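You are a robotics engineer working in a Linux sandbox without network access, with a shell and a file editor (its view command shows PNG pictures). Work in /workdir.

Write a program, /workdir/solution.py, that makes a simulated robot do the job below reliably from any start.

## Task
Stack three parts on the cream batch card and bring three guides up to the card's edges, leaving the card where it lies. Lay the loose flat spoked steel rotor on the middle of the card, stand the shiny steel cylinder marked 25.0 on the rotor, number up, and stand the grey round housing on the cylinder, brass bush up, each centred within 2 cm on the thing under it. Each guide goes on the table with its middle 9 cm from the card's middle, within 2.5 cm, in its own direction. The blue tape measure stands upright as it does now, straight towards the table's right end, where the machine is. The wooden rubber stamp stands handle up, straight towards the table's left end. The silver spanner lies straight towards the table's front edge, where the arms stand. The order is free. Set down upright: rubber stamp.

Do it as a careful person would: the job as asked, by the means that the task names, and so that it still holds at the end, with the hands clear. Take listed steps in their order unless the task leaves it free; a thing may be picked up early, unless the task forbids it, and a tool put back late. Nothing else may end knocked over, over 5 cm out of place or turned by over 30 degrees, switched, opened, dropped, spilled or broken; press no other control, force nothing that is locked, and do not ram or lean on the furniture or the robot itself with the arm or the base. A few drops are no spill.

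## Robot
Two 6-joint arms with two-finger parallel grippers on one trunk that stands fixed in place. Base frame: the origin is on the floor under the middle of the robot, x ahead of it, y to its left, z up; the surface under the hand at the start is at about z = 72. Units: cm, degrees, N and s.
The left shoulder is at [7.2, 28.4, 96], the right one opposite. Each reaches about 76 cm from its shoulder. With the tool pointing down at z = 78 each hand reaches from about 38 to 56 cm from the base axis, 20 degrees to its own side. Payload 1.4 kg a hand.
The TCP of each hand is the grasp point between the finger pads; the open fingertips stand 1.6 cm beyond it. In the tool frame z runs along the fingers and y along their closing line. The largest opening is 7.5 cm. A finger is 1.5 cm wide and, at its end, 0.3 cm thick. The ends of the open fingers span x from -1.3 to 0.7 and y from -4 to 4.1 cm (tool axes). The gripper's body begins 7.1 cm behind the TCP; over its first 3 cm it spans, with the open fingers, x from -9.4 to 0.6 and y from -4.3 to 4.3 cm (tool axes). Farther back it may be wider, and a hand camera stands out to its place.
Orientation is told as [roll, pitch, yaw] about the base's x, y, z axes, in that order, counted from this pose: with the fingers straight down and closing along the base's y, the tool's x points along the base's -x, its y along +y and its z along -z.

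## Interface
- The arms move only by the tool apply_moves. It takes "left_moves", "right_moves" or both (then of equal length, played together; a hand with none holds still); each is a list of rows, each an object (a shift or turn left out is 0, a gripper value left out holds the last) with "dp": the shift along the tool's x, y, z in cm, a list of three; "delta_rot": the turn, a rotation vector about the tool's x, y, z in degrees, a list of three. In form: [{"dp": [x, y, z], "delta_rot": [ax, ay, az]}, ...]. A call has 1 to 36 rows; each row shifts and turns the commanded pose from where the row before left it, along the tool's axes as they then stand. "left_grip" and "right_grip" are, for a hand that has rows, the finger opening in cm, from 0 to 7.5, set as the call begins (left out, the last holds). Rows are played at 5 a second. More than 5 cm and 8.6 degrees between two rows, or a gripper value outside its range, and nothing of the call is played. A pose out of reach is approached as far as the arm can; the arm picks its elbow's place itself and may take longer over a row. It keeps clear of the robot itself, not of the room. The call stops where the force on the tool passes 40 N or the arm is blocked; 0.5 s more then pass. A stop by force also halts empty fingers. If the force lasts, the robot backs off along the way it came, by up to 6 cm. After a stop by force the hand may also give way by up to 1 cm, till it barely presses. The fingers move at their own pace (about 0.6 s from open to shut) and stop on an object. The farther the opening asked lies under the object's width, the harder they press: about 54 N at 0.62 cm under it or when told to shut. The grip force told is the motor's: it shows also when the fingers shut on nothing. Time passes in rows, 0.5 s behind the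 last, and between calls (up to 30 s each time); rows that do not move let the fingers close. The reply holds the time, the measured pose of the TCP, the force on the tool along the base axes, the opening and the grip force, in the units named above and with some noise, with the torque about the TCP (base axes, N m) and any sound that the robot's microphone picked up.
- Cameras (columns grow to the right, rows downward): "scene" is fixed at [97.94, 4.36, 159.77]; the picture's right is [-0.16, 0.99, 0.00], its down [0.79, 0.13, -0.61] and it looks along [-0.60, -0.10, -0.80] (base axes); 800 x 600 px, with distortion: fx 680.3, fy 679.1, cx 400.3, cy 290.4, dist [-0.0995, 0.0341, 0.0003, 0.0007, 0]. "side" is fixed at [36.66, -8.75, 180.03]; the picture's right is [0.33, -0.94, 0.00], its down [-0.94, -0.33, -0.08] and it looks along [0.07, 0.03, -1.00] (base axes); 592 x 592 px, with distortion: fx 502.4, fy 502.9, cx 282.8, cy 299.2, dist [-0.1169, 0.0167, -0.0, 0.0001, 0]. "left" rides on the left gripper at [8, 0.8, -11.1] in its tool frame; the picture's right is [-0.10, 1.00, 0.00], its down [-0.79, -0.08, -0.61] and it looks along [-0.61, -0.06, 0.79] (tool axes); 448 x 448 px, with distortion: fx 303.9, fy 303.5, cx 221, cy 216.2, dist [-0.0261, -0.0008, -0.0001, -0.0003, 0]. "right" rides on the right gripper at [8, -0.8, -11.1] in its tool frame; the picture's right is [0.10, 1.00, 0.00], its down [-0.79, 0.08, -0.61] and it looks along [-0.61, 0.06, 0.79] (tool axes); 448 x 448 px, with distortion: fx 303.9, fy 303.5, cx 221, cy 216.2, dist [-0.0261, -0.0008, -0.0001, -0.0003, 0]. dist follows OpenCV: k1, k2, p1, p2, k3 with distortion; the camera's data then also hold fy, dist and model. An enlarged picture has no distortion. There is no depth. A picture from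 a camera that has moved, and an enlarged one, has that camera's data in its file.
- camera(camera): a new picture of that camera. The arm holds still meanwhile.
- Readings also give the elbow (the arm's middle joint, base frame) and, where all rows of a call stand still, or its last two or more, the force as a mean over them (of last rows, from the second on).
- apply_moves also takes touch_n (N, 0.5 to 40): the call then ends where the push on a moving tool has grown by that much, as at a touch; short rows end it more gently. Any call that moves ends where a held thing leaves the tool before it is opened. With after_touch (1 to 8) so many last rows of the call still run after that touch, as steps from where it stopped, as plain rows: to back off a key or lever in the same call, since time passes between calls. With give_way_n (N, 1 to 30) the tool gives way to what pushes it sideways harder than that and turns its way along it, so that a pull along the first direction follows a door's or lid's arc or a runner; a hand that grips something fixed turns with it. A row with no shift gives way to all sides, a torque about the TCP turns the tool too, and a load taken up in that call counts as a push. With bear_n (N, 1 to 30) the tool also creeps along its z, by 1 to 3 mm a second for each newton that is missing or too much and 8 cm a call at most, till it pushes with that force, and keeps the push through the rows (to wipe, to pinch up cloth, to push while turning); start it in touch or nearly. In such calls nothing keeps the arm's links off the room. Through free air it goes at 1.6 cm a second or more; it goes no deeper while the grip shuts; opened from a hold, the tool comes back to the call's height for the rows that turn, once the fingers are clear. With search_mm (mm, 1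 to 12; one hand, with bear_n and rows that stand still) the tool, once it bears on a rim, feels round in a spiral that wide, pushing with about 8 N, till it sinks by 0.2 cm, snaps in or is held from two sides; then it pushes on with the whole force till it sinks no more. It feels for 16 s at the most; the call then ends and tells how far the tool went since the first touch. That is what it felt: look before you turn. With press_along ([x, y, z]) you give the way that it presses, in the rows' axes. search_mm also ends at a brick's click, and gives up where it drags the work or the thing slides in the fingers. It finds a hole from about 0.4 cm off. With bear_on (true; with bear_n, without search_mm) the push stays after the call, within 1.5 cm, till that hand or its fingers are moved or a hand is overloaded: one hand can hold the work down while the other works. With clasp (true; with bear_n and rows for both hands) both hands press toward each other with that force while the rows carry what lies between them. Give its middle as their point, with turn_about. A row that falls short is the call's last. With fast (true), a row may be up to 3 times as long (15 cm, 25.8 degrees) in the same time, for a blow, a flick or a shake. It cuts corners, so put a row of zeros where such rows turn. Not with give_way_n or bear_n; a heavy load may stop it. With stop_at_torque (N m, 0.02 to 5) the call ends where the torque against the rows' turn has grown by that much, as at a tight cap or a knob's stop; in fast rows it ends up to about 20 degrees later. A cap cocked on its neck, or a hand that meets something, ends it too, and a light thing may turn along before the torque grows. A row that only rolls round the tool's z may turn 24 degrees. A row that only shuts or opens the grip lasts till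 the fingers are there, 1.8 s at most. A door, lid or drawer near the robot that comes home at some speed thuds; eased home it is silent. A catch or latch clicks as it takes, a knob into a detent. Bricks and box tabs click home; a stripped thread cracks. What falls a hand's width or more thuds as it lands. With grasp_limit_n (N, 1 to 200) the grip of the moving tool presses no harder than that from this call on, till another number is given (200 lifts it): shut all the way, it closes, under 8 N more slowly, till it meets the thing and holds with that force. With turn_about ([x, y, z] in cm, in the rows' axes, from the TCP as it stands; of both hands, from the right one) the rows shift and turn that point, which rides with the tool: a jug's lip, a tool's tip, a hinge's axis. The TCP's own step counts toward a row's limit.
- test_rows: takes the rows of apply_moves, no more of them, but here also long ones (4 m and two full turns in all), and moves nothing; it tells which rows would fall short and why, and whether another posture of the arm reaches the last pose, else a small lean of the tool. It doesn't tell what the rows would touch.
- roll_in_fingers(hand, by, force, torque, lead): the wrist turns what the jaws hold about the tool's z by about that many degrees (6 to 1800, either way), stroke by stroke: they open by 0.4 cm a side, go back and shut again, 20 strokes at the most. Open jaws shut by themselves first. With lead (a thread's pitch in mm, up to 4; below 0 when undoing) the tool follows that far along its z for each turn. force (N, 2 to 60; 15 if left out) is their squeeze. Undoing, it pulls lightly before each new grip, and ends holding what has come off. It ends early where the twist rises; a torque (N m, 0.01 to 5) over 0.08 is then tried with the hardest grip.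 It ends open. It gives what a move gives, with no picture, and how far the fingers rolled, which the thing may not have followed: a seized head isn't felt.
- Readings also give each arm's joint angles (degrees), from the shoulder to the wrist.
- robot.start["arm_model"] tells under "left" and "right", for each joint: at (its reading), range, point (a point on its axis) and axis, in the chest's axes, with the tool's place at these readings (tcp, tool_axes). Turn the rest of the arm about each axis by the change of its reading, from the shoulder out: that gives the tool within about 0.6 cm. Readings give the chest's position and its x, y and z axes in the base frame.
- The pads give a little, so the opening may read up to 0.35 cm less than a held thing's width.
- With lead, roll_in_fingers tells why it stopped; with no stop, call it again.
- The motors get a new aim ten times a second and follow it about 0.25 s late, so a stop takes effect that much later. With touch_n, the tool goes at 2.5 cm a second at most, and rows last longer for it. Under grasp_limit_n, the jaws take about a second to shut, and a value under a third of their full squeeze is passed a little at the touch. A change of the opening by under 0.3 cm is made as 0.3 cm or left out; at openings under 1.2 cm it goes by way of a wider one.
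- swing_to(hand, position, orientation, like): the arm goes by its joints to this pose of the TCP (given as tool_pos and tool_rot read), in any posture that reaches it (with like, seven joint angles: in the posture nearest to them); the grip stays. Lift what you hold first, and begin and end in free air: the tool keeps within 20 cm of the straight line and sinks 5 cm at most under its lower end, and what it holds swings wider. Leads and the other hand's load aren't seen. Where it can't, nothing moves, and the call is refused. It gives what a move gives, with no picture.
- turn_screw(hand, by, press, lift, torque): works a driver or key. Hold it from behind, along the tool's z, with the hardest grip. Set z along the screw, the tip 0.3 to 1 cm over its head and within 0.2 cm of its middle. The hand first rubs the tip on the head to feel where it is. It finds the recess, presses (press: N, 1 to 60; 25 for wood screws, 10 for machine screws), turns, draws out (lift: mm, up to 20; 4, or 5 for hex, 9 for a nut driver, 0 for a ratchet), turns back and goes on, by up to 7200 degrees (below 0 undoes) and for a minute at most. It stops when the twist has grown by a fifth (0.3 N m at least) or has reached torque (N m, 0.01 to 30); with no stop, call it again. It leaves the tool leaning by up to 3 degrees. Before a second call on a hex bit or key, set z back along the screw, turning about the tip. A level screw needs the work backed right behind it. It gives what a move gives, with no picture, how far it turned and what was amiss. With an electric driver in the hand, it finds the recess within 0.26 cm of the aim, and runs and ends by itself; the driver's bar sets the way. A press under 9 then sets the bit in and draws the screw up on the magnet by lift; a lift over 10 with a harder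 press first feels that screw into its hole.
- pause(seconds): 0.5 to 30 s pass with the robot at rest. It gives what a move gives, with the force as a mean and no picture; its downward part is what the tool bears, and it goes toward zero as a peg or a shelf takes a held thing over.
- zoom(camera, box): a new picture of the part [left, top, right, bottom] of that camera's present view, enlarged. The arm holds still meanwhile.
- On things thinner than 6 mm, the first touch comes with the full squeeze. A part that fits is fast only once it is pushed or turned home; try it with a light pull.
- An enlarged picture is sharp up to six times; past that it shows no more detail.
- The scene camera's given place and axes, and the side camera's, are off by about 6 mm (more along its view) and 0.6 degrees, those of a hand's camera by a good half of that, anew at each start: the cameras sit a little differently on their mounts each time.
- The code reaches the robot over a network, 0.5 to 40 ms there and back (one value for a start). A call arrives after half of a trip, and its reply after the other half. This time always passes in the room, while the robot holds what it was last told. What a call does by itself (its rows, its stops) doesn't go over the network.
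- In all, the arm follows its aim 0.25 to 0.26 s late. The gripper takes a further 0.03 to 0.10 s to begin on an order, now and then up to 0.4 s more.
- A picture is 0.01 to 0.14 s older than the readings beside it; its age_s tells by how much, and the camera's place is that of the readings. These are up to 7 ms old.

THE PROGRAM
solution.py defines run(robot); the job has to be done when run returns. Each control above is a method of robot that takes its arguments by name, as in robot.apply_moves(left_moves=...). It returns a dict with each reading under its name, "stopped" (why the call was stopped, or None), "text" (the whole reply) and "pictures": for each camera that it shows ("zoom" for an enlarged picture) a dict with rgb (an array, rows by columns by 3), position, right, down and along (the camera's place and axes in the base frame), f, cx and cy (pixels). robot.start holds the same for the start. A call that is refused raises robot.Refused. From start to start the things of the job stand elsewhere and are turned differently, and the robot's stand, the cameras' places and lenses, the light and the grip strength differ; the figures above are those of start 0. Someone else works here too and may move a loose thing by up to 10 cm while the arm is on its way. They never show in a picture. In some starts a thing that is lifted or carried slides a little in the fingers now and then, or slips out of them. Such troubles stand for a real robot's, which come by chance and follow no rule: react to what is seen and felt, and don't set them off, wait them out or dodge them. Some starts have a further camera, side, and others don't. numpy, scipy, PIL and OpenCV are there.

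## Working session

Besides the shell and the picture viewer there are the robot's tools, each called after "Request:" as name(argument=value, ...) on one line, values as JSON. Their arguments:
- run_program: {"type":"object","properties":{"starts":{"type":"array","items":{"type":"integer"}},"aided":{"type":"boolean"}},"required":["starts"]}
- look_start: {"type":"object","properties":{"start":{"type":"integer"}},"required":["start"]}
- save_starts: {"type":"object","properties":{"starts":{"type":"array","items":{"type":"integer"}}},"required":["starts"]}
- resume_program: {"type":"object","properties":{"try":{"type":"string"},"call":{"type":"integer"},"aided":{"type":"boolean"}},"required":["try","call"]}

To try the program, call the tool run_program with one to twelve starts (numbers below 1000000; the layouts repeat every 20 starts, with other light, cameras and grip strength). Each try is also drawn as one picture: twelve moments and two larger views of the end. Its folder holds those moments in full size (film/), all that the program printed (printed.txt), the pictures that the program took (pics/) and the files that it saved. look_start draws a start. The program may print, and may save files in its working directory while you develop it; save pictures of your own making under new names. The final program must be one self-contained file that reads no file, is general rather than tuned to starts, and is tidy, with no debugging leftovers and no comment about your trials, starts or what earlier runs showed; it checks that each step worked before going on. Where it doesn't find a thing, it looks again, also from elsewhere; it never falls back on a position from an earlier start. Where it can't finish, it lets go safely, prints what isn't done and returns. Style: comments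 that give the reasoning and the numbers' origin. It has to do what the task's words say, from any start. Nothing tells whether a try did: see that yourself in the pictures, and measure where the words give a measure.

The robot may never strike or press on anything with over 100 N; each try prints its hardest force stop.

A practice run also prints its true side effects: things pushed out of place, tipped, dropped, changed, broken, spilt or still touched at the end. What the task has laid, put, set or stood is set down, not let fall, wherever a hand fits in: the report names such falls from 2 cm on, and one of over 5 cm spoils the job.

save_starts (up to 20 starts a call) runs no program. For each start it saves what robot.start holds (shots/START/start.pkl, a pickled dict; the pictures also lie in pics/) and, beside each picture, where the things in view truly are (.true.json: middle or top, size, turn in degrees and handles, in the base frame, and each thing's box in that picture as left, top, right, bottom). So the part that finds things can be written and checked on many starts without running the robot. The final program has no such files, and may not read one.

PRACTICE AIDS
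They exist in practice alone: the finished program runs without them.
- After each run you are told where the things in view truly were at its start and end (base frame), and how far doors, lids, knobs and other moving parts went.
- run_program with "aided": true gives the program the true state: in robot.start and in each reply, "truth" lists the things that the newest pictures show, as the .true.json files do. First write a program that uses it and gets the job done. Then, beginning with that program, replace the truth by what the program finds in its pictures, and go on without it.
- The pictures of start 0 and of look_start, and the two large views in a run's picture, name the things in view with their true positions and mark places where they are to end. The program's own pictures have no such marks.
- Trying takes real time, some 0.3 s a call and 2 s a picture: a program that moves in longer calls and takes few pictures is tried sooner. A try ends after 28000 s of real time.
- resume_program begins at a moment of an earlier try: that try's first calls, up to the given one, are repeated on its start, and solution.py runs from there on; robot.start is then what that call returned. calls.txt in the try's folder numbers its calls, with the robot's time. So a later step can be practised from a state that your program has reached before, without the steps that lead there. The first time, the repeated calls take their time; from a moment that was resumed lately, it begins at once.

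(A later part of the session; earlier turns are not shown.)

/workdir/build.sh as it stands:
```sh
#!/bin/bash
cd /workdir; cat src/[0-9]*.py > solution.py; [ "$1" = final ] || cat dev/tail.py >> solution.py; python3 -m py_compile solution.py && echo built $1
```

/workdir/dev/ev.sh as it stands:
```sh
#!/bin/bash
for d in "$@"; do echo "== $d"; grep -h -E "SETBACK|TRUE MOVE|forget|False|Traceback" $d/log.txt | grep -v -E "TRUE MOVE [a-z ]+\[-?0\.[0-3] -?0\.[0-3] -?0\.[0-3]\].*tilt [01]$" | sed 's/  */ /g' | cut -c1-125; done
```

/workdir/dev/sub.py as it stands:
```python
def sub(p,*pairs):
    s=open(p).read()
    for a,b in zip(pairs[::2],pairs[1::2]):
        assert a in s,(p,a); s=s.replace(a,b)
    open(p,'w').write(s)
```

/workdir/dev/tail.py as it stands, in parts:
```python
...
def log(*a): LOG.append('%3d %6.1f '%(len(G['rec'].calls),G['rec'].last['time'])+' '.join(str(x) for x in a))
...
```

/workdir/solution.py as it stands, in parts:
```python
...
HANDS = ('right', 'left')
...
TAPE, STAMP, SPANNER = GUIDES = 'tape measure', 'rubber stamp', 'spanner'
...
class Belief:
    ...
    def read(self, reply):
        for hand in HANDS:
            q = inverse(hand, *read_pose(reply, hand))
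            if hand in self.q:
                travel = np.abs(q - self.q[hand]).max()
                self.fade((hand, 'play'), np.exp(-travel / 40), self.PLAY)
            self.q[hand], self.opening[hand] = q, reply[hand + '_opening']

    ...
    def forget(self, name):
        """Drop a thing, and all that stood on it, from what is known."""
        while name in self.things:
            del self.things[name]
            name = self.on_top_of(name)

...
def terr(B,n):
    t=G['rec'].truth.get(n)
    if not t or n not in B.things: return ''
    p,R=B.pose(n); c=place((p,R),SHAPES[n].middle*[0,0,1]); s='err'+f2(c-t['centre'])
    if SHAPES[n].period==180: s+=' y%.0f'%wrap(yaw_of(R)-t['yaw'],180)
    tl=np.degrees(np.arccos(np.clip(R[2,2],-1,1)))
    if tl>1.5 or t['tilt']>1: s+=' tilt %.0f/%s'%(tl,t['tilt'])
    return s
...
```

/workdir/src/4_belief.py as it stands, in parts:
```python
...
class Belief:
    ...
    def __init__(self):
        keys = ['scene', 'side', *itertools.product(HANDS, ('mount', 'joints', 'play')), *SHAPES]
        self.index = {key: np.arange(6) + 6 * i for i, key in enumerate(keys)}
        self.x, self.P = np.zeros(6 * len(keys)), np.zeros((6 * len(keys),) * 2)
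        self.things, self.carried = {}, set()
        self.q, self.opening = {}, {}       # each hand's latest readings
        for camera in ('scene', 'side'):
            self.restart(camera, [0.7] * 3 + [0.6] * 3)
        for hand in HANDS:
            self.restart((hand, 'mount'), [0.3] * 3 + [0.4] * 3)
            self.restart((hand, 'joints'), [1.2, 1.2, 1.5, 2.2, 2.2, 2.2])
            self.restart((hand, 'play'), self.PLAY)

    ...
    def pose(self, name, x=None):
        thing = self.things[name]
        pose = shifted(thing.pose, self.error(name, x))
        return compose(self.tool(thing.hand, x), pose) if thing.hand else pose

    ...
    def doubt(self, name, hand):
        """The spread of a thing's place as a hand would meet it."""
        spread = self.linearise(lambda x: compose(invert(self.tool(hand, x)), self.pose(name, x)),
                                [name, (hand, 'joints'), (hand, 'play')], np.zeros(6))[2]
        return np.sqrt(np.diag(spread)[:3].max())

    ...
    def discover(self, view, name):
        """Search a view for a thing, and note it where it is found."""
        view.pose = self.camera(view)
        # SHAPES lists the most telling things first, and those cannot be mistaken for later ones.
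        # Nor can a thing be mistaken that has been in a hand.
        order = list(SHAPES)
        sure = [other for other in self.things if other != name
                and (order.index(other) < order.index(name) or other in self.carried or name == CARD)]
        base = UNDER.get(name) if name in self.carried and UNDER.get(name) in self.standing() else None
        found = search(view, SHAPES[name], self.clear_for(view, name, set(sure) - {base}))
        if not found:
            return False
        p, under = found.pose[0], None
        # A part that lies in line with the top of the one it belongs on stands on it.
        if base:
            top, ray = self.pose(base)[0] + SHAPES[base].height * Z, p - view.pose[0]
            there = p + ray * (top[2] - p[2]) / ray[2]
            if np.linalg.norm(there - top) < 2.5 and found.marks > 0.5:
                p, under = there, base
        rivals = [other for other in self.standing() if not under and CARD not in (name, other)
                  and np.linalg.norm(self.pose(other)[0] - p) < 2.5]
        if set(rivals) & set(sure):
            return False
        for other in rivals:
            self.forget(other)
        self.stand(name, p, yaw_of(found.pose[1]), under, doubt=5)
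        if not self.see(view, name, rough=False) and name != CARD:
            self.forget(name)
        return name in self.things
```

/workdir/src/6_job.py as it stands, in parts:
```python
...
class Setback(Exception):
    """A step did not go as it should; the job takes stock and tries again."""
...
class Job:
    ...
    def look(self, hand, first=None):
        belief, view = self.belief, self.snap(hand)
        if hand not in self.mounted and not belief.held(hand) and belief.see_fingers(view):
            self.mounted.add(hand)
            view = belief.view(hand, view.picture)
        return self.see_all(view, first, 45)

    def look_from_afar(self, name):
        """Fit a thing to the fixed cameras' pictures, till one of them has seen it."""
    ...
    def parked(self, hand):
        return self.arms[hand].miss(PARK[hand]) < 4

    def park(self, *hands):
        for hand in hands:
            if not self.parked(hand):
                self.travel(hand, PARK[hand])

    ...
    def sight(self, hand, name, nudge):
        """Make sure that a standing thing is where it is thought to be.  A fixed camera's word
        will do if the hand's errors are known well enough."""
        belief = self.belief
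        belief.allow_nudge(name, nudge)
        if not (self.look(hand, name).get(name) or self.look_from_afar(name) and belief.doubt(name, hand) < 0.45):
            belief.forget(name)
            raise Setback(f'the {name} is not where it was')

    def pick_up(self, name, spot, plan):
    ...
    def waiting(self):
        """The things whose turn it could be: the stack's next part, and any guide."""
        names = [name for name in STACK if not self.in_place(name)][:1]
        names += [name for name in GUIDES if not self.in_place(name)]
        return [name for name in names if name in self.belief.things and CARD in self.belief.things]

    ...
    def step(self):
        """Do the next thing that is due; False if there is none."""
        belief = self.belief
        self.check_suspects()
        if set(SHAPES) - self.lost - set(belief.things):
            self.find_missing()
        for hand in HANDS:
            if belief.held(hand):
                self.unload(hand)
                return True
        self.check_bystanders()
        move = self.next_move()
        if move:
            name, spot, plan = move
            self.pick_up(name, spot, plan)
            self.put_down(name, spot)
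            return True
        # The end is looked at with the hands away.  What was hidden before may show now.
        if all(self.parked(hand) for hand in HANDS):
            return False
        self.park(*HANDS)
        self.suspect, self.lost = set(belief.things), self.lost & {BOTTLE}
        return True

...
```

Request:
run_program(starts=[86,87,96], aided=true)

```text
start 86: the program ran to its end; ended at 297 s after 187 calls; force stops 0; side effects: none; picture: runs/016_start86/film.png
truly, at the start (base frame, cm): rotor middle [33.8, -8.1, 72.6], turned -93.0 degrees; batch card middle [44.1, 3.6, 72.0], turned -90.0 degrees; setting master middle [33.9, 14.5, 73.2], turned 160.0 degrees; tall housing middle [50.0, -28.9, 73.5], turned -90.0 degrees; tape measure middle [41.1, -35.0, 75.3], turned 0.0 degrees; stores table top [42.0, 5.0, 72.0], turned -90.0 degrees; rubber stamp middle [31.4, 27.0, 75.9], turned 0.0 degrees; spanner middle [25.7, 8.2, 72.4], turned -90.0 degrees; brass bush middle [50.0, -28.9, 74.3], turned -90.0 degrees; machine cleaner bottle middle [56.0, 31.1, 83.2], turned -150.0 degrees; machine cleaner bottle trigger middle [58.7, 32.6, 90.0], turned to -0.0 degrees (shut 0.0, open 20.0); parts scale tare button middle [29.4, 43.6, 73.9], slid to -0.0 (shut 0.0, open 0.2); parts scale middle [38.0, 49.1, 72.9], turned -90.0 degrees
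truly, at the end (base frame, cm): rotor middle [43.9, 3.8, 72.6], turned -74.0 degrees; batch card middle [44.1, 3.5, 72.0], turned -90.0 degrees; setting master middle [44.0, 3.6, 74.5], turned 156.0 degrees; tall housing middle [43.9, 3.5, 77.2], turned -51.0 degrees; tape measure middle [44.0, -5.6, 75.3], turned 1.0 degrees; stores table top [42.0, 5.0, 72.0], turned -90.0 degrees; rubber stamp middle [43.8, 12.5, 75.9], turned 0.0 degrees; spanner middle [25.7, 8.2, 72.4], turned -90.0 degrees; parts scale tare button middle [29.4, 43.6, 73.9], slid to -0.0 (shut 0.0, open 0.2); parts scale middle [38.0, 49.1, 72.9], turned -90.0 degrees; machine cleaner bottle trigger middle [58.7, 32.6, 90.0], turned to -0.0 degrees (shut 0.0, open 20.0); machine cleaner bottle middle [56.0, 31.1, 83.2], turned -150.0 degrees
truly, parts that move: machine cleaner bottle trigger turns from 0 (shut) to 20 (open) degrees: -0 at the start, -0 to -0 on the way, -0 at the end; parts scale tare button slides from 0 (shut) to 2 (open) mm: -0 at the start, -0 to -0 on the way, -0 at the end
known 8 lost set() ['card[0.75 -0.02 0.01]', 'hous[0.52 -0.47 -0.04', 'tape[0.43 -0.47 0.09]', 'roto[0.47 -0.10 0.00]', 'cyli[0.80 0.11 0.05]', 'span[29.04 28.11 0.05', 'spra[0.58 -0.42 -0.00', 'rubb[0.89 0.38 -0.01]']
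Not in place: spanner
true: rot 0.4, cyl 0.2, hou 0.1, tap 0.1, rub 0.3, spa 10.5
calls 187, time 295, cpu 64

start 87: the program ran to its end; ended at 309 s after 202 calls; force stops 0; side effects: none; picture: runs/016_start87/film.png
truly, at the start (base frame, cm): rotor middle [31.7, -36.0, 72.6], turned 132.0 degrees; batch card middle [56.5, -27.7, 72.0], turned -90.0 degrees; setting master middle [35.5, 4.8, 73.2], turned 76.0 degrees; tall housing middle [55.0, -41.6, 73.5], turned -90.0 degrees; tape measure middle [45.5, -38.0, 75.3], turned 0.0 degrees; stores table top [47.0, 0.0, 72.0], turned -90.0 degrees; rubber stamp middle [49.6, 15.8, 75.9], turned 0.0 degrees; spanner middle [44.1, -21.9, 72.4], turned -90.0 degrees; brass bush middle [55.0, -41.6, 74.3], turned -90.0 degrees; parts scale tare button middle [34.4, 30.9, 73.9], slid to -0.0 (shut 0.0, open 0.2); machine cleaner bottle middle [61.0, 18.4, 83.2], turned -150.0 degrees; machine cleaner bottle trigger middle [63.7, 20.0, 90.0], turned to -0.0 degrees (shut 0.0, open 20.0)
truly, at the end (base frame, cm): rotor middle [56.5, -27.7, 72.6], turned 180.0 degrees; batch card middle [56.5, -27.7, 72.0], turned -90.0 degrees; setting master middle [56.7, -27.8, 74.5], turned 27.0 degrees; tall housing middle [56.6, -27.8, 77.2], turned -72.0 degrees; tape measure middle [56.6, -36.6, 75.3], turned 0.0 degrees; stores table top [47.0, 0.0, 72.0], turned -90.0 degrees; rubber stamp middle [56.2, -18.7, 75.9], turned -5.0 degrees; spanner middle [47.6, -27.7, 72.4], turned -89.0 degrees; parts scale tare button middle [34.4, 30.9, 73.9], slid to -0.0 (shut 0.0, open 0.2); parts scale middle [43.0, 36.4, 72.9], turned -90.0 degrees; brass bush middle [56.6, -27.8, 78.0], turned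 -72.0 degrees
truly, parts that move: parts scale tare button slides from 0 (shut) to 2 (open) mm: -0 at the start, -0 to -0 on the way, -0 at the end; machine cleaner bottle trigger turns from 0 (shut) to 20 (open) degrees: -0 at the start, -0 to -0 on the way, -0 at the end
known 8 lost set() ['card[-0.47 -0.06 0.00', 'tape[-0.48 -0.46 0.09', 'roto[-0.63 -0.21 -0.0', 'span[-0.68 -0.01 0.05', 'rubb[-0.36 0.27 -0.01', 'cyli[-0.37 0.23 0.05]', 'hous[-0.52 -0.18 -0.0', 'spra[-0.88 -0.06 0.00']
All six things are in place.
true: rot 0.0, cyl 0.2, hou 0.1, tap 0.1, rub 0.3, spa 0.1
calls 202, time 308, cpu 39

start 96: the program ran to its end; ended at 311 s after 202 calls; force stops 0; side effects: none; picture: runs/016_start96/film.png
truly, at the start (base frame, cm): rotor middle [38.2, -27.7, 72.6], turned 82.0 degrees; batch card middle [57.2, -15.2, 72.0], turned -90.0 degrees; setting master middle [29.1, -1.5, 73.2], turned -24.0 degrees; tall housing middle [50.0, -46.6, 73.5], turned -90.0 degrees; tape measure middle [42.0, -36.3, 75.3], turned 0.0 degrees; stores table top [42.0, -5.0, 72.0], turned -90.0 degrees; rubber stamp middle [44.9, -9.7, 75.9], turned 0.0 degrees; spanner middle [28.6, -31.5, 72.4], turned -90.0 degrees; brass bush middle [50.0, -46.6, 74.3], turned -90.0 degrees; machine cleaner bottle middle [56.0, 13.4, 83.2], turned -150.0 degrees; parts scale tare button middle [29.4, 25.9, 73.9], slid to -0.0 (shut 0.0, open 0.2); machine cleaner bottle trigger middle [58.7, 15.0, 90.0], turned to -0.0 degrees (shut 0.0, open 20.0); parts scale middle [38.0, 31.4, 72.9], turned -90.0 degrees
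truly, at the end (base frame, cm): rotor middle [56.9, -15.1, 72.6], turned 136.0 degrees; batch card middle [57.3, -15.3, 72.0], turned -90.0 degrees; setting master middle [57.0, -15.0, 74.5], turned -77.0 degrees; tall housing middle [56.9, -14.9, 77.2], turned -53.0 degrees; tape measure middle [57.2, -24.2, 75.3], turned 0.0 degrees; stores table top [42.0, -5.0, 72.0], turned -90.0 degrees; rubber stamp middle [57.0, -6.4, 75.9], turned 4.0 degrees; spanner middle [48.5, -15.3, 72.4], turned -90.0 degrees; parts scale tare button middle [29.4, 25.9, 73.9], slid to -0.0 (shut 0.0, open 0.2); parts scale middle [38.0, 31.4, 72.9], turned -90.0 degrees; brass bush middle [56.9, -14.9, 78.0], turned -53.0 degrees
truly, parts that move: parts scale tare button slides from 0 (shut) to 2 (open) mm: -0 at the start, -0 to -0 on the way, -0 at the end; machine cleaner bottle trigger turns from 0 (shut) to 20 (open) degrees: -0 at the start, -0 to -0 on the way, -0 at the end
known 8 lost set() ['card[-1.34 -0.47 0.01', 'hous[-1.53 -0.72 -0.0', 'rubb[-1.27 -0.22 -0.0', 'tape[-1.51 -0.71 0.09', 'span[-2.01 -0.03 0.05', 'roto[-1.49 -0.67 -0.0', 'cyli[-1.50 -0.16 0.05', 'spra[-2.55 -0.96 -0.0']
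All six things are in place.
true: rot 0.4, cyl 0.1, hou 0.1, tap 0.1, rub 0.3, spa 0.2
calls 202, time 310, cpu 44
```

```bash
cd /workdir/dev && python3 - <<'E'
from sub import sub
sub('../src/6_job.py',
'''        # The end is looked at with the hands away.  What was hidden before may show now.
        if all(self.parked(hand) for hand in HANDS):
            return False
        self.park(*HANDS)
''','''        # The end is looked at with the hands away.  What was hidden may show now, and what
        # seems out of reach may have been mistaken, so both are searched for anew.
        if all(self.parked(hand) for hand in HANDS):
            return False
        self.park(*HANDS)
        for name in self.waiting():
            belief.forget(name)
''')
E
cd ..; dev/ev.sh runs/016_*; ./build.sh final; python3 - <<'E'
import ast,re,collections
s=open('/workdir/solution.py').read(); t=ast.parse(s)
c=collections.Counter(re.findall(r'[A-Za-z_]\w*',re.sub(r'#.*','',s)))
names={n.name for n in ast.walk(t) if isinstance(n,(ast.FunctionDef,ast.ClassDef))}|{n.id for n in ast.walk(t) if isinstance(n,ast.Name)}|{n.attr for n in ast.walk(t) if isinstance(n,ast.Attribute) and isinstance(n.ctx,ast.Store)}|{a.name for n in ast.walk(t) if isinstance(n,(ast.Import,ast.ImportFrom)) for a in n.names}
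import builtins
print([n for n in names if c[n]==1 and not hasattr(builtins,n)])
for f in ast.walk(t):
    if isinstance(f,ast.FunctionDef):
        ld={n.id for n in ast.walk(f) if isinstance(n,ast.Name) and isinstance(n.ctx,ast.Load)}
        un=[x for x in {n.id for n in ast.walk(f) if isinstance(n,ast.Name) and isinstance(n.ctx,ast.Store)}|{a.arg for a in f.args.args} if x not in ld and x!='_']
        if un: print(f.name,un)
L=s.split('\n'); print(len(L),'lines; >110:',[i+1 for i,l in enumerate(L) if len(l)>110],'>100:',sum(len(l)>100 for l in L))
E
./build.sh; cat >> solution.py <<'E'
_wv=Job.wide_views
def wv(s):
    for v in _wv(s):
        if v.camera in HANDS or G.get('wv'): yield v
Job.wide_views=wv
_fm=Job.find_missing
def fm(s):
    _fm(s); G['wv']=1; print('lost',s.lost,terr(s.belief,SPANNER))
Job.find_missing=fm
E
```

```text
== runs/016_start86
 16 11.5 forget spray bottle
 16 11.5 forget spanner
 18 22.3 forget spray bottle
 23 40.1 see left spanner False s0.19 m0.28 d[-0.17 0.56 0.33] sd0.58 err[27.81 28.69 0.05] y-17
== runs/016_start87
== runs/016_start96
 18 22.9 forget cylinder
180 278.4 TRUE MOVE spanner [-0.5 0.0 0.0] yaw -90.0 -90.0 tilt 1
built final
['numpy']
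1602 lines; >110: [219, 295, 516, 517, 563, 566, 630, 927, 1038, 1044, 1053, 1056, 1068, 1090, 1168, 1328, 1408, 1482, 1532] >100: 76
built
```

Request:
run_program(starts=[86], aided=true)

```text
start 86: the program ran to its end; ended at 355 s after 230 calls; force stops 0; side effects: none; picture: runs/017_start86/film.png
truly, at the start (base frame, cm): rotor middle [33.8, -8.1, 72.6], turned -93.0 degrees; batch card middle [44.1, 3.6, 72.0], turned -90.0 degrees; setting master middle [33.9, 14.5, 73.2], turned 160.0 degrees; tall housing middle [50.0, -28.9, 73.5], turned -90.0 degrees; tape measure middle [41.1, -35.0, 75.3], turned 0.0 degrees; stores table top [42.0, 5.0, 72.0], turned -90.0 degrees; rubber stamp middle [31.4, 27.0, 75.9], turned 0.0 degrees; spanner middle [25.7, 8.2, 72.4], turned -90.0 degrees; brass bush middle [50.0, -28.9, 74.3], turned -90.0 degrees; machine cleaner bottle middle [56.0, 31.1, 83.2], turned -150.0 degrees; machine cleaner bottle trigger middle [58.7, 32.6, 90.0], turned to -0.0 degrees (shut 0.0, open 20.0); parts scale tare button middle [29.4, 43.6, 73.9], slid to -0.0 (shut 0.0, open 0.2); parts scale middle [38.0, 49.1, 72.9], turned -90.0 degrees
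truly, at the end (base frame, cm): rotor middle [44.0, 3.9, 72.6], turned -73.0 degrees; batch card middle [44.1, 3.6, 72.0], turned -90.0 degrees; setting master middle [44.0, 3.9, 74.5], turned 156.0 degrees; tall housing middle [43.8, 3.7, 77.2], turned -49.0 degrees; tape measure middle [44.5, -5.2, 75.3], turned 4.0 degrees; stores table top [42.0, 5.0, 72.0], turned -90.0 degrees; rubber stamp middle [44.0, 12.7, 75.9], turned 0.0 degrees; spanner middle [35.1, 3.2, 72.4], turned -89.0 degrees; parts scale tare button middle [29.4, 43.6, 73.9], slid to -0.0 (shut 0.0, open 0.2); parts scale middle [38.0, 49.1, 72.9], turned -90.0 degrees; machine cleaner bottle trigger middle [58.7, 32.6, 90.0], turned to -0.0 degrees (shut 0.0, open 20.0); machine cleaner bottle middle [56.0, 31.1, 83.2], turned -150.0 degrees
truly, parts that move: machine cleaner bottle trigger turns from 0 (shut) to 20 (open) degrees: -0 at the start, -0 to -0 on the way, -0 at the end; parts scale tare button slides from 0 (shut) to 2 (open) mm: -0 at the start, -0 to -0 on the way, -0 at the end
lost {'rubber stamp'} err[14.63 -47.77 0.05] y90
lost set() err[1.00 -0.19 0.05] y-0
All six things are in place.
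true: rot 0.3, cyl 0.0, hou 0.3, tap 0.4, rub 0.1, spa 0.4
calls 230, time 354, cpu 64
```

```bash
cd /workdir && for d in runs/016_* runs/017_*; do echo -n "$d: "; grep -E "see .* sd[45]\.[0-9]" $d/log.txt | awk '{printf "%s %s %s %s %s; ", $4,$5,($6=="True"||$6=="False")?$6:$7,($6=="True"||$6=="False")?$7:$8,($6=="True"||$6=="False")?$8:$9}' | sed 's/True //g'; echo; done; python3 - <<'E'
import re,glob,collections,numpy as np
D=collections.defaultdict(list)
for f in glob.glob('/workdir/runs/01[2-5]*/log.txt'):
    for m in re.finditer(r'see scene (.{4,7}) True s(\S+) m(\S+) .* sd[45]\.',open(f).read()): D[m[1]].append((float(m[2]),float(m[3])))
for k,v in D.items(): v=np.array(v); print(k,len(v),'s',np.sort(v[:,0])[:4],np.median(v[:,0]),'m',np.sort(v[:,1])[:3],np.median(v[:,1]))
E
```

```text
runs/016_start86: right card s0.98 m0.99; right housing s0.98 m0.89; right tape s0.87 m0.75; right rotor s0.70 m0.85; right cylinde s0.90 m0.79; right spanner s0.59 m0.76; left spray s0.95 m0.98; left rubber s0.95 m0.70; 
runs/016_start87: right card s0.98 m1.00; right tape s0.82 m0.93; right rotor s0.90 m0.95; right spanner s0.74 m0.99; right rubber s0.95 m0.87; right cylinde s0.76 m0.86; right housing s0.87 m0.79; left spray s0.82 m0.95; 
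runs/016_start96: right card s0.98 m0.99; right housing s0.92 m0.85; right rubber s0.91 m1.00; right tape s0.79 m0.69; right cylinde s0.66 m0.69; right spanner s0.65 m0.88; right rotor s0.91 m0.97; right cylinde s0.94 m0.88; left spray s0.80 m0.95; 
runs/017_start86: right card s0.98 m0.99; right housing s0.95 m0.89; right tape s0.88 m0.75; right rotor s0.65 m0.86; right cylinde s0.90 m0.74; right spanner s0.60 m0.54; left spray s0.91 m0.97; scene spanner s0.74 m0.73; scene rubber s0.93 m0.94; 
card 31 s [0.99 0.99 0.99 0.99] 1.0 m [0.88 0.91 0.93] 1.0
spray b 29 s [0.48 0.61 0.67 0.68] 0.75 m [0.37 0.4  0.47] 0.89
housing 32 s [0.8  0.84 0.84 0.84] 0.9 m [0.82 0.82 0.82] 0.84
rubber  31 s [0.75 0.79 0.85 0.85] 0.91 m [0.88 0.91 0.91] 0.94
tape me 31 s [0.72 0.76 0.77 0.77] 0.84 m [0.58 0.59 0.66] 0.89
rotor 30 s [0.63 0.66 0.71 0.73] 0.915 m [0.64 0.86 0.87] 0.98
cylinde 33 s [0.61 0.68 0.7  0.71] 0.89 m [0.69 0.74 0.82] 0.9
spanner 34 s [0.61 0.64 0.64 0.64] 0.77 m [0.49 0.62 0.63] 0.86
```

```bash
cd /workdir/dev && python3 - <<'E'
from sub import sub
sub('../src/4_belief.py',
"""        self.things, self.carried = {}, set()
""","""        self.things = {}
        self.carried = set()                # things that have been in a hand
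        self.misses = []                    # (thing, place) for each near look that has failed
""",
"""        if not found:
            return False
        p, under = found.pose[0], None
""","""        if not found:
            return False
        p, under = found.pose[0], None
        if sum(other == name and np.linalg.norm(at - p) < 3 for other, at in self.misses) > 2:
            return False        # something there only looks like it from afar
""")
sub('../src/6_job.py',
"""        if not (self.look(hand, name).get(name) or self.look_from_afar(name) and belief.doubt(name, hand) < 0.45):
            belief.forget(name)
            raise Setback(f'the {name} is not where it was')
""","""        if self.look(hand, name).get(name) or self.look_from_afar(name) and belief.doubt(name, hand) < 0.45:
            return
        belief.misses.append((name, belief.pose(name)[0]))
        belief.forget(name)
        raise Setback(f'the {name} is not where it was')
""")
E
cd ..; awk 'length>110 {print FILENAME":"FNR": "$0}' src/*.py
```

```text
src/2_shapes.py:71:         marks=[('cream', ring(3.2, 0, count=12), ring(9, 0, count=12)), ('print', ring(2, 0, count=8), NOWHERE)],
src/2_shapes.py:147:     rods = [*zip(joints, joints[1:]), (joints[3], joints[3] - 7 * link[..., 0])]    # the last: the swing motor
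src/3_vision.py:219:         marks = np.min([np.ones(len(peaks))] + [mark_shown(sheet, m, trial, shifts[peaks]) for m in shape.marks], 0)
src/3_vision.py:220:         found += [(score[i] * (0.5 + mark), (trial[0] + shifts[i, 0], trial[1])) for i, mark in zip(peaks, marks)]
src/3_vision.py:266:     support = ((residual < max(0.1, 1.2 / sheet.scale)) * ramp(height, 0.015, 0.04)).sum() / max(seen.sum(), 1)
src/3_vision.py:269:     good = support > shape.support and (marks > 0.15 or support > 0.9) and seen.mean() > 0.25 and surprise < 30
src/3_vision.py:333:     return max((f for f in fits if f.good and f.marks > 0.35), key=lambda f: f.support + 0.3 * f.marks, default=None)
src/5_plan.py:25: DIRECTIONS = np.vstack([Z] + [ring(np.cos(a), np.sin(a), count=24) for a in np.radians([-30, 0, 20, 40, 60, 75])])
src/5_plan.py:136:     banks = np.array([0., -8, 8, -16, 16] if name == SPANNER else [0.])      # a flat thing may land on an edge
src/5_plan.py:142:             return room.grasp_cost(name, grasp_pose(name, p, R)) + (0 if grip.lengthwise else (aside / 60) ** 2)
src/5_plan.py:151:         room = Room(belief, hand, [name, *parts_under(belief, Spot(start, None, 0, belief.things[name].under))])
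src/5_plan.py:154:         take = costs(room, start, heading, R) + 0.3 * room.cost(over(name, grasp_pose(name, start, R), HOVER), 7.5)
src/5_plan.py:166:     p = spot.p - Z * (R[..., 2, :] @ SHAPES[name].corners.T).min(-1)[..., None] * (np.abs(bank) > 0)[..., None]
src/5_plan.py:188:     return cv2.pointPolygonTest(cv2.convexHull(np.float32(ground)[:, :2].copy()), tuple(p[:2]), True) > -beyond
src/6_job.py:35:             parts = int(np.linalg.norm(change.reshape(2, 3) / [[4.5], [8]], axis=1).max()) + 1      # a row's limits
src/6_job.py:195:         names = [name for name in GRIPS if name in belief.standing() and name != at_hand and not self.in_place(name)]
src/6_job.py:351:             if not spot and support in self.suspect and self.look_from_afar(support) is False and self.tries < 2:
src/6_job.py:401:                     onward = plan_transfer(belief, top, spot.p, spot.yaw or 0, goal).cost if top == name else 0
```

```bash
cd /workdir; cat build.sh; wc -l src/*.py; awk 'length>110 {print FILENAME":"FNR": "$0}' src/*.py
```

```text
#!/bin/bash
cd /workdir; cat src/[0-9]*.py > solution.py; [ "$1" = final ] || cat dev/tail.py >> solution.py; python3 -m py_compile solution.py && echo built $1
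  148 src/1_base.py
  149 src/2_shapes.py
  355 src/3_vision.py
  254 src/4_belief.py
  231 src/5_plan.py
  470 src/6_job.py
 1607 total
src/2_shapes.py:71:         marks=[('cream', ring(3.2, 0, count=12), ring(9, 0, count=12)), ('print', ring(2, 0, count=8), NOWHERE)],
src/2_shapes.py:147:     rods = [*zip(joints, joints[1:]), (joints[3], joints[3] - 7 * link[..., 0])]    # the last: the swing motor
src/3_vision.py:219:         marks = np.min([np.ones(len(peaks))] + [mark_shown(sheet, m, trial, shifts[peaks]) for m in shape.marks], 0)
src/3_vision.py:220:         found += [(score[i] * (0.5 + mark), (trial[0] + shifts[i, 0], trial[1])) for i, mark in zip(peaks, marks)]
src/3_vision.py:266:     support = ((residual < max(0.1, 1.2 / sheet.scale)) * ramp(height, 0.015, 0.04)).sum() / max(seen.sum(), 1)
src/3_vision.py:269:     good = support > shape.support and (marks > 0.15 or support > 0.9) and seen.mean() > 0.25 and surprise < 30
src/3_vision.py:333:     return max((f for f in fits if f.good and f.marks > 0.35), key=lambda f: f.support + 0.3 * f.marks, default=None)
src/5_plan.py:25: DIRECTIONS = np.vstack([Z] + [ring(np.cos(a), np.sin(a), count=24) for a in np.radians([-30, 0, 20, 40, 60, 75])])
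src/5_plan.py:136:     banks = np.array([0., -8, 8, -16, 16] if name == SPANNER else [0.])      # a flat thing may land on an edge
src/5_plan.py:142:             return room.grasp_cost(name, grasp_pose(name, p, R)) + (0 if grip.lengthwise else (aside / 60) ** 2)
src/5_plan.py:151:         room = Room(belief, hand, [name, *parts_under(belief, Spot(start, None, 0, belief.things[name].under))])
src/5_plan.py:154:         take = costs(room, start, heading, R) + 0.3 * room.cost(over(name, grasp_pose(name, start, R), HOVER), 7.5)
src/5_plan.py:166:     p = spot.p - Z * (R[..., 2, :] @ SHAPES[name].corners.T).min(-1)[..., None] * (np.abs(bank) > 0)[..., None]
src/5_plan.py:188:     return cv2.pointPolygonTest(cv2.convexHull(np.float32(ground)[:, :2].copy()), tuple(p[:2]), True) > -beyond
src/6_job.py:35:             parts = int(np.linalg.norm(change.reshape(2, 3) / [[4.5], [8]], axis=1).max()) + 1      # a row's limits
src/6_job.py:195:         names = [name for name in GRIPS if name in belief.standing() and name != at_hand and not self.in_place(name)]
src/6_job.py:351:             if not spot and support in self.suspect and self.look_from_afar(support) is False and self.tries < 2:
src/6_job.py:401:                     onward = plan_transfer(belief, top, spot.p, spot.yaw or 0, goal).cost if top == name else 0
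```

```bash
cd /workdir; cat dev/sub.py; cat dev/ev.sh; cat dev/tail.py
```

```text
def sub(p,*pairs):
    s=open(p).read()
    for a,b in zip(pairs[::2],pairs[1::2]):
        assert a in s,(p,a); s=s.replace(a,b)
    open(p,'w').write(s)
#!/bin/bash
for d in "$@"; do echo "== $d"; grep -h -E "SETBACK|TRUE MOVE|forget|False|Traceback" $d/log.txt | grep -v -E "TRUE MOVE [a-z ]+\[-?0\.[0-3] -?0\.[0-3] -?0\.[0-3]\].*tilt [01]$" | sed 's/  */ /g' | cut -c1-125; done


# ======== DEV ONLY ========
import pickle, time, traceback
TN={CARD:'batch card',ROTOR:'rotor',CYLINDER:'setting master',HOUSING:'tall housing',TAPE:'tape measure',STAMP:'rubber stamp',SPANNER:'spanner',BOTTLE:'machine cleaner bottle'}
LOG=[]; G={}
def log(*a): LOG.append('%3d %6.1f '%(len(G['rec'].calls),G['rec'].last['time'])+' '.join(str(x) for x in a))
def f2(v,n=2): return '['+' '.join('%.*f'%(n,x) for x in np.ravel(v))+']'
class Rec:
    def __init__(s,robot):
        s.robot,s.start,s.Refused,s.calls,s.truth,s.last=robot,robot.start,robot.Refused,[],{},robot.start
        s.note(robot.start)
    def note(s,r):
        new={}
        for t in r.get('truth') or []:
            if 'centre' in t and (t['name'] not in new or t['centre'][0]<new[t['name']]['centre'][0]): new[t['name']]=t
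        for n,k in TN.items():
            if k in new and not (n==ROTOR and new[k]['centre'][0]>73):
                o=s.truth.get(n); s.truth[n]=new[k]
                if o and 'job' in G:
                    d=np.subtract(new[k]['centre'],o['centre']); th=G['job'].belief.things.get(n)
                    if (np.abs(d).max()>.25 or abs(new[k]['tilt']-o['tilt'])>3) and not (th and th.hand): log('TRUE MOVE',n,f2(d,1),'yaw',o['yaw'],new[k]['yaw'],'tilt',new[k]['tilt'])
    def __getattr__(s,name):
        def f(**kw):
            r=getattr(s.robot,name)(**kw); s.last=r if 'time' in r else s.last
            s.calls.append((name,kw,{k:(v if k!='pictures' else {c:{a:b for a,b in p.items() if a!='rgb'} for c,p in v.items()}) for k,v in r.items()}))
            s.note(r)
            if name=='camera' and kw['camera'] in HANDS:
                h=kw['camera']; m=compose(invert(read_pose(s.start,h)),View(h,s.start['pictures'][h]).told)
                d=difference(compose(View(h,r['pictures'][h]).told,invert(m)),read_pose(s.last,h))
                if np.abs(d[:3]).max()>.15: log('CREEP',f2(d))
            if name=='apply_moves':
                h='left' if 'left_moves' in kw else 'right'
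                log('  mv',h[0],len(kw[h+'_moves']),f2(r[h+'_tool_pos']),f2(r[h+'_tool_rot'],0),'F',f2(r[h+'_force'],0),'o',r[h+'_opening'],r[h+'_finger_force'],r['stopped'] or '', r['text'].split('time:')[0].strip()[:150])
            return r
        return f
def terr(B,n):
    t=G['rec'].truth.get(n)
    if not t or n not in B.things: return ''
    p,R=B.pose(n); c=place((p,R),SHAPES[n].middle*[0,0,1]); s='err'+f2(c-t['centre'])
    if SHAPES[n].period==180: s+=' y%.0f'%wrap(yaw_of(R)-t['yaw'],180)
    tl=np.degrees(np.arccos(np.clip(R[2,2],-1,1)))
    if tl>1.5 or t['tilt']>1: s+=' tilt %.0f/%s'%(tl,t['tilt'])
    return s
_fit=fit
def fit(view,shape,guess,spread,*a,**k):
    f=_fit(view,shape,guess,spread,*a,**k); G['fit']=(f,guess,spread); return f
_see=Belief.see
def see(B,view,name,*a,**k):
    G['fit']=None; r=_see(B,view,name,*a,**k)
    if G['fit']:
        f,g,sp=G['fit']; log('    see',view.camera,name[:7],r,'s%.2f m%.2f'%(f.support,f.marks),'d'+f2(f.pose[0]-g[0]),'sd%.2f'%np.sqrt(np.diag(sp)[:3].max()),terr(B,name))
        if 'hook' in G: G['hook'](B,view,name,r,f,g)
    return r
Belief.see=see
def _wrapm(cls,m,fmt=None):
    o=getattr(cls,m)
    def w(s,*a,**k):
        log(m,*(fmt(s,*a,**k) if fmt else [x for x in a if isinstance(x,(str,float,int,set,list))]))
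        try: return o(s,*a,**k)
        except Setback as e:
            if not getattr(e,'l',0): log('SETBACK',e); e.l=1
            raise
    setattr(cls,m,w)
for _m in ('put_down','unload','find_missing','let_go'): _wrapm(Job,_m)
_wrapm(Arm,'touch_down')
_mv=Arm.move
def _move(s,way,*a,**k):
    _mv(s,way,*a,**k); LOG[-1]+=' miss'+f2(s.belief.tool(s.hand)[0]-way[-1][0])
Arm.move=_move
_wrapm(Job,'pick_up',lambda s,n,sp,pl:[n,sp and f2(sp.p),pl.hand,'h%.0f t%.0f c%.1f'%(pl.heading,pl.tilt,pl.cost)])
_wrapm(Belief,'hold',lambda s,n,h:[n,terr(s,n)]); _wrapm(Belief,'forget')
def run(robot):
    G['rec']=rec=Rec(robot); t0=time.process_time()
    try:
        G['job']=J=Job(rec); J.run()
    except Exception:
        log(traceback.format_exc()); print(traceback.format_exc()[-700:])
    for k in J.belief.index:
        if k not in SHAPES: log(k,f2(J.belief.error(k)))
    T=rec.truth
    if CARD in T:
        def off(n):
            g=np.array(T[UNDER.get(n,CARD)]['centre'])+BESIDE.get(n,[0])[0]
            return '%s %.1f%s'%(n[:3],np.hypot(*(T[n]['centre']-g)[:2]),' tilt%s'%T[n]['tilt'] if T[n]['tilt']>2 else '')
        print('true:',', '.join(off(n) for n in STACK+GUIDES if n in T))
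    print('calls %d, time %.0f, cpu %.0f'%(len(rec.calls),rec.last['time'],time.process_time()-t0))
    if not G.get('replay'):
        open('log.txt','w').write('\n'.join(LOG)+'\n')
        pickle.dump((robot.start,rec.calls),open('rec.pkl','wb'))
```

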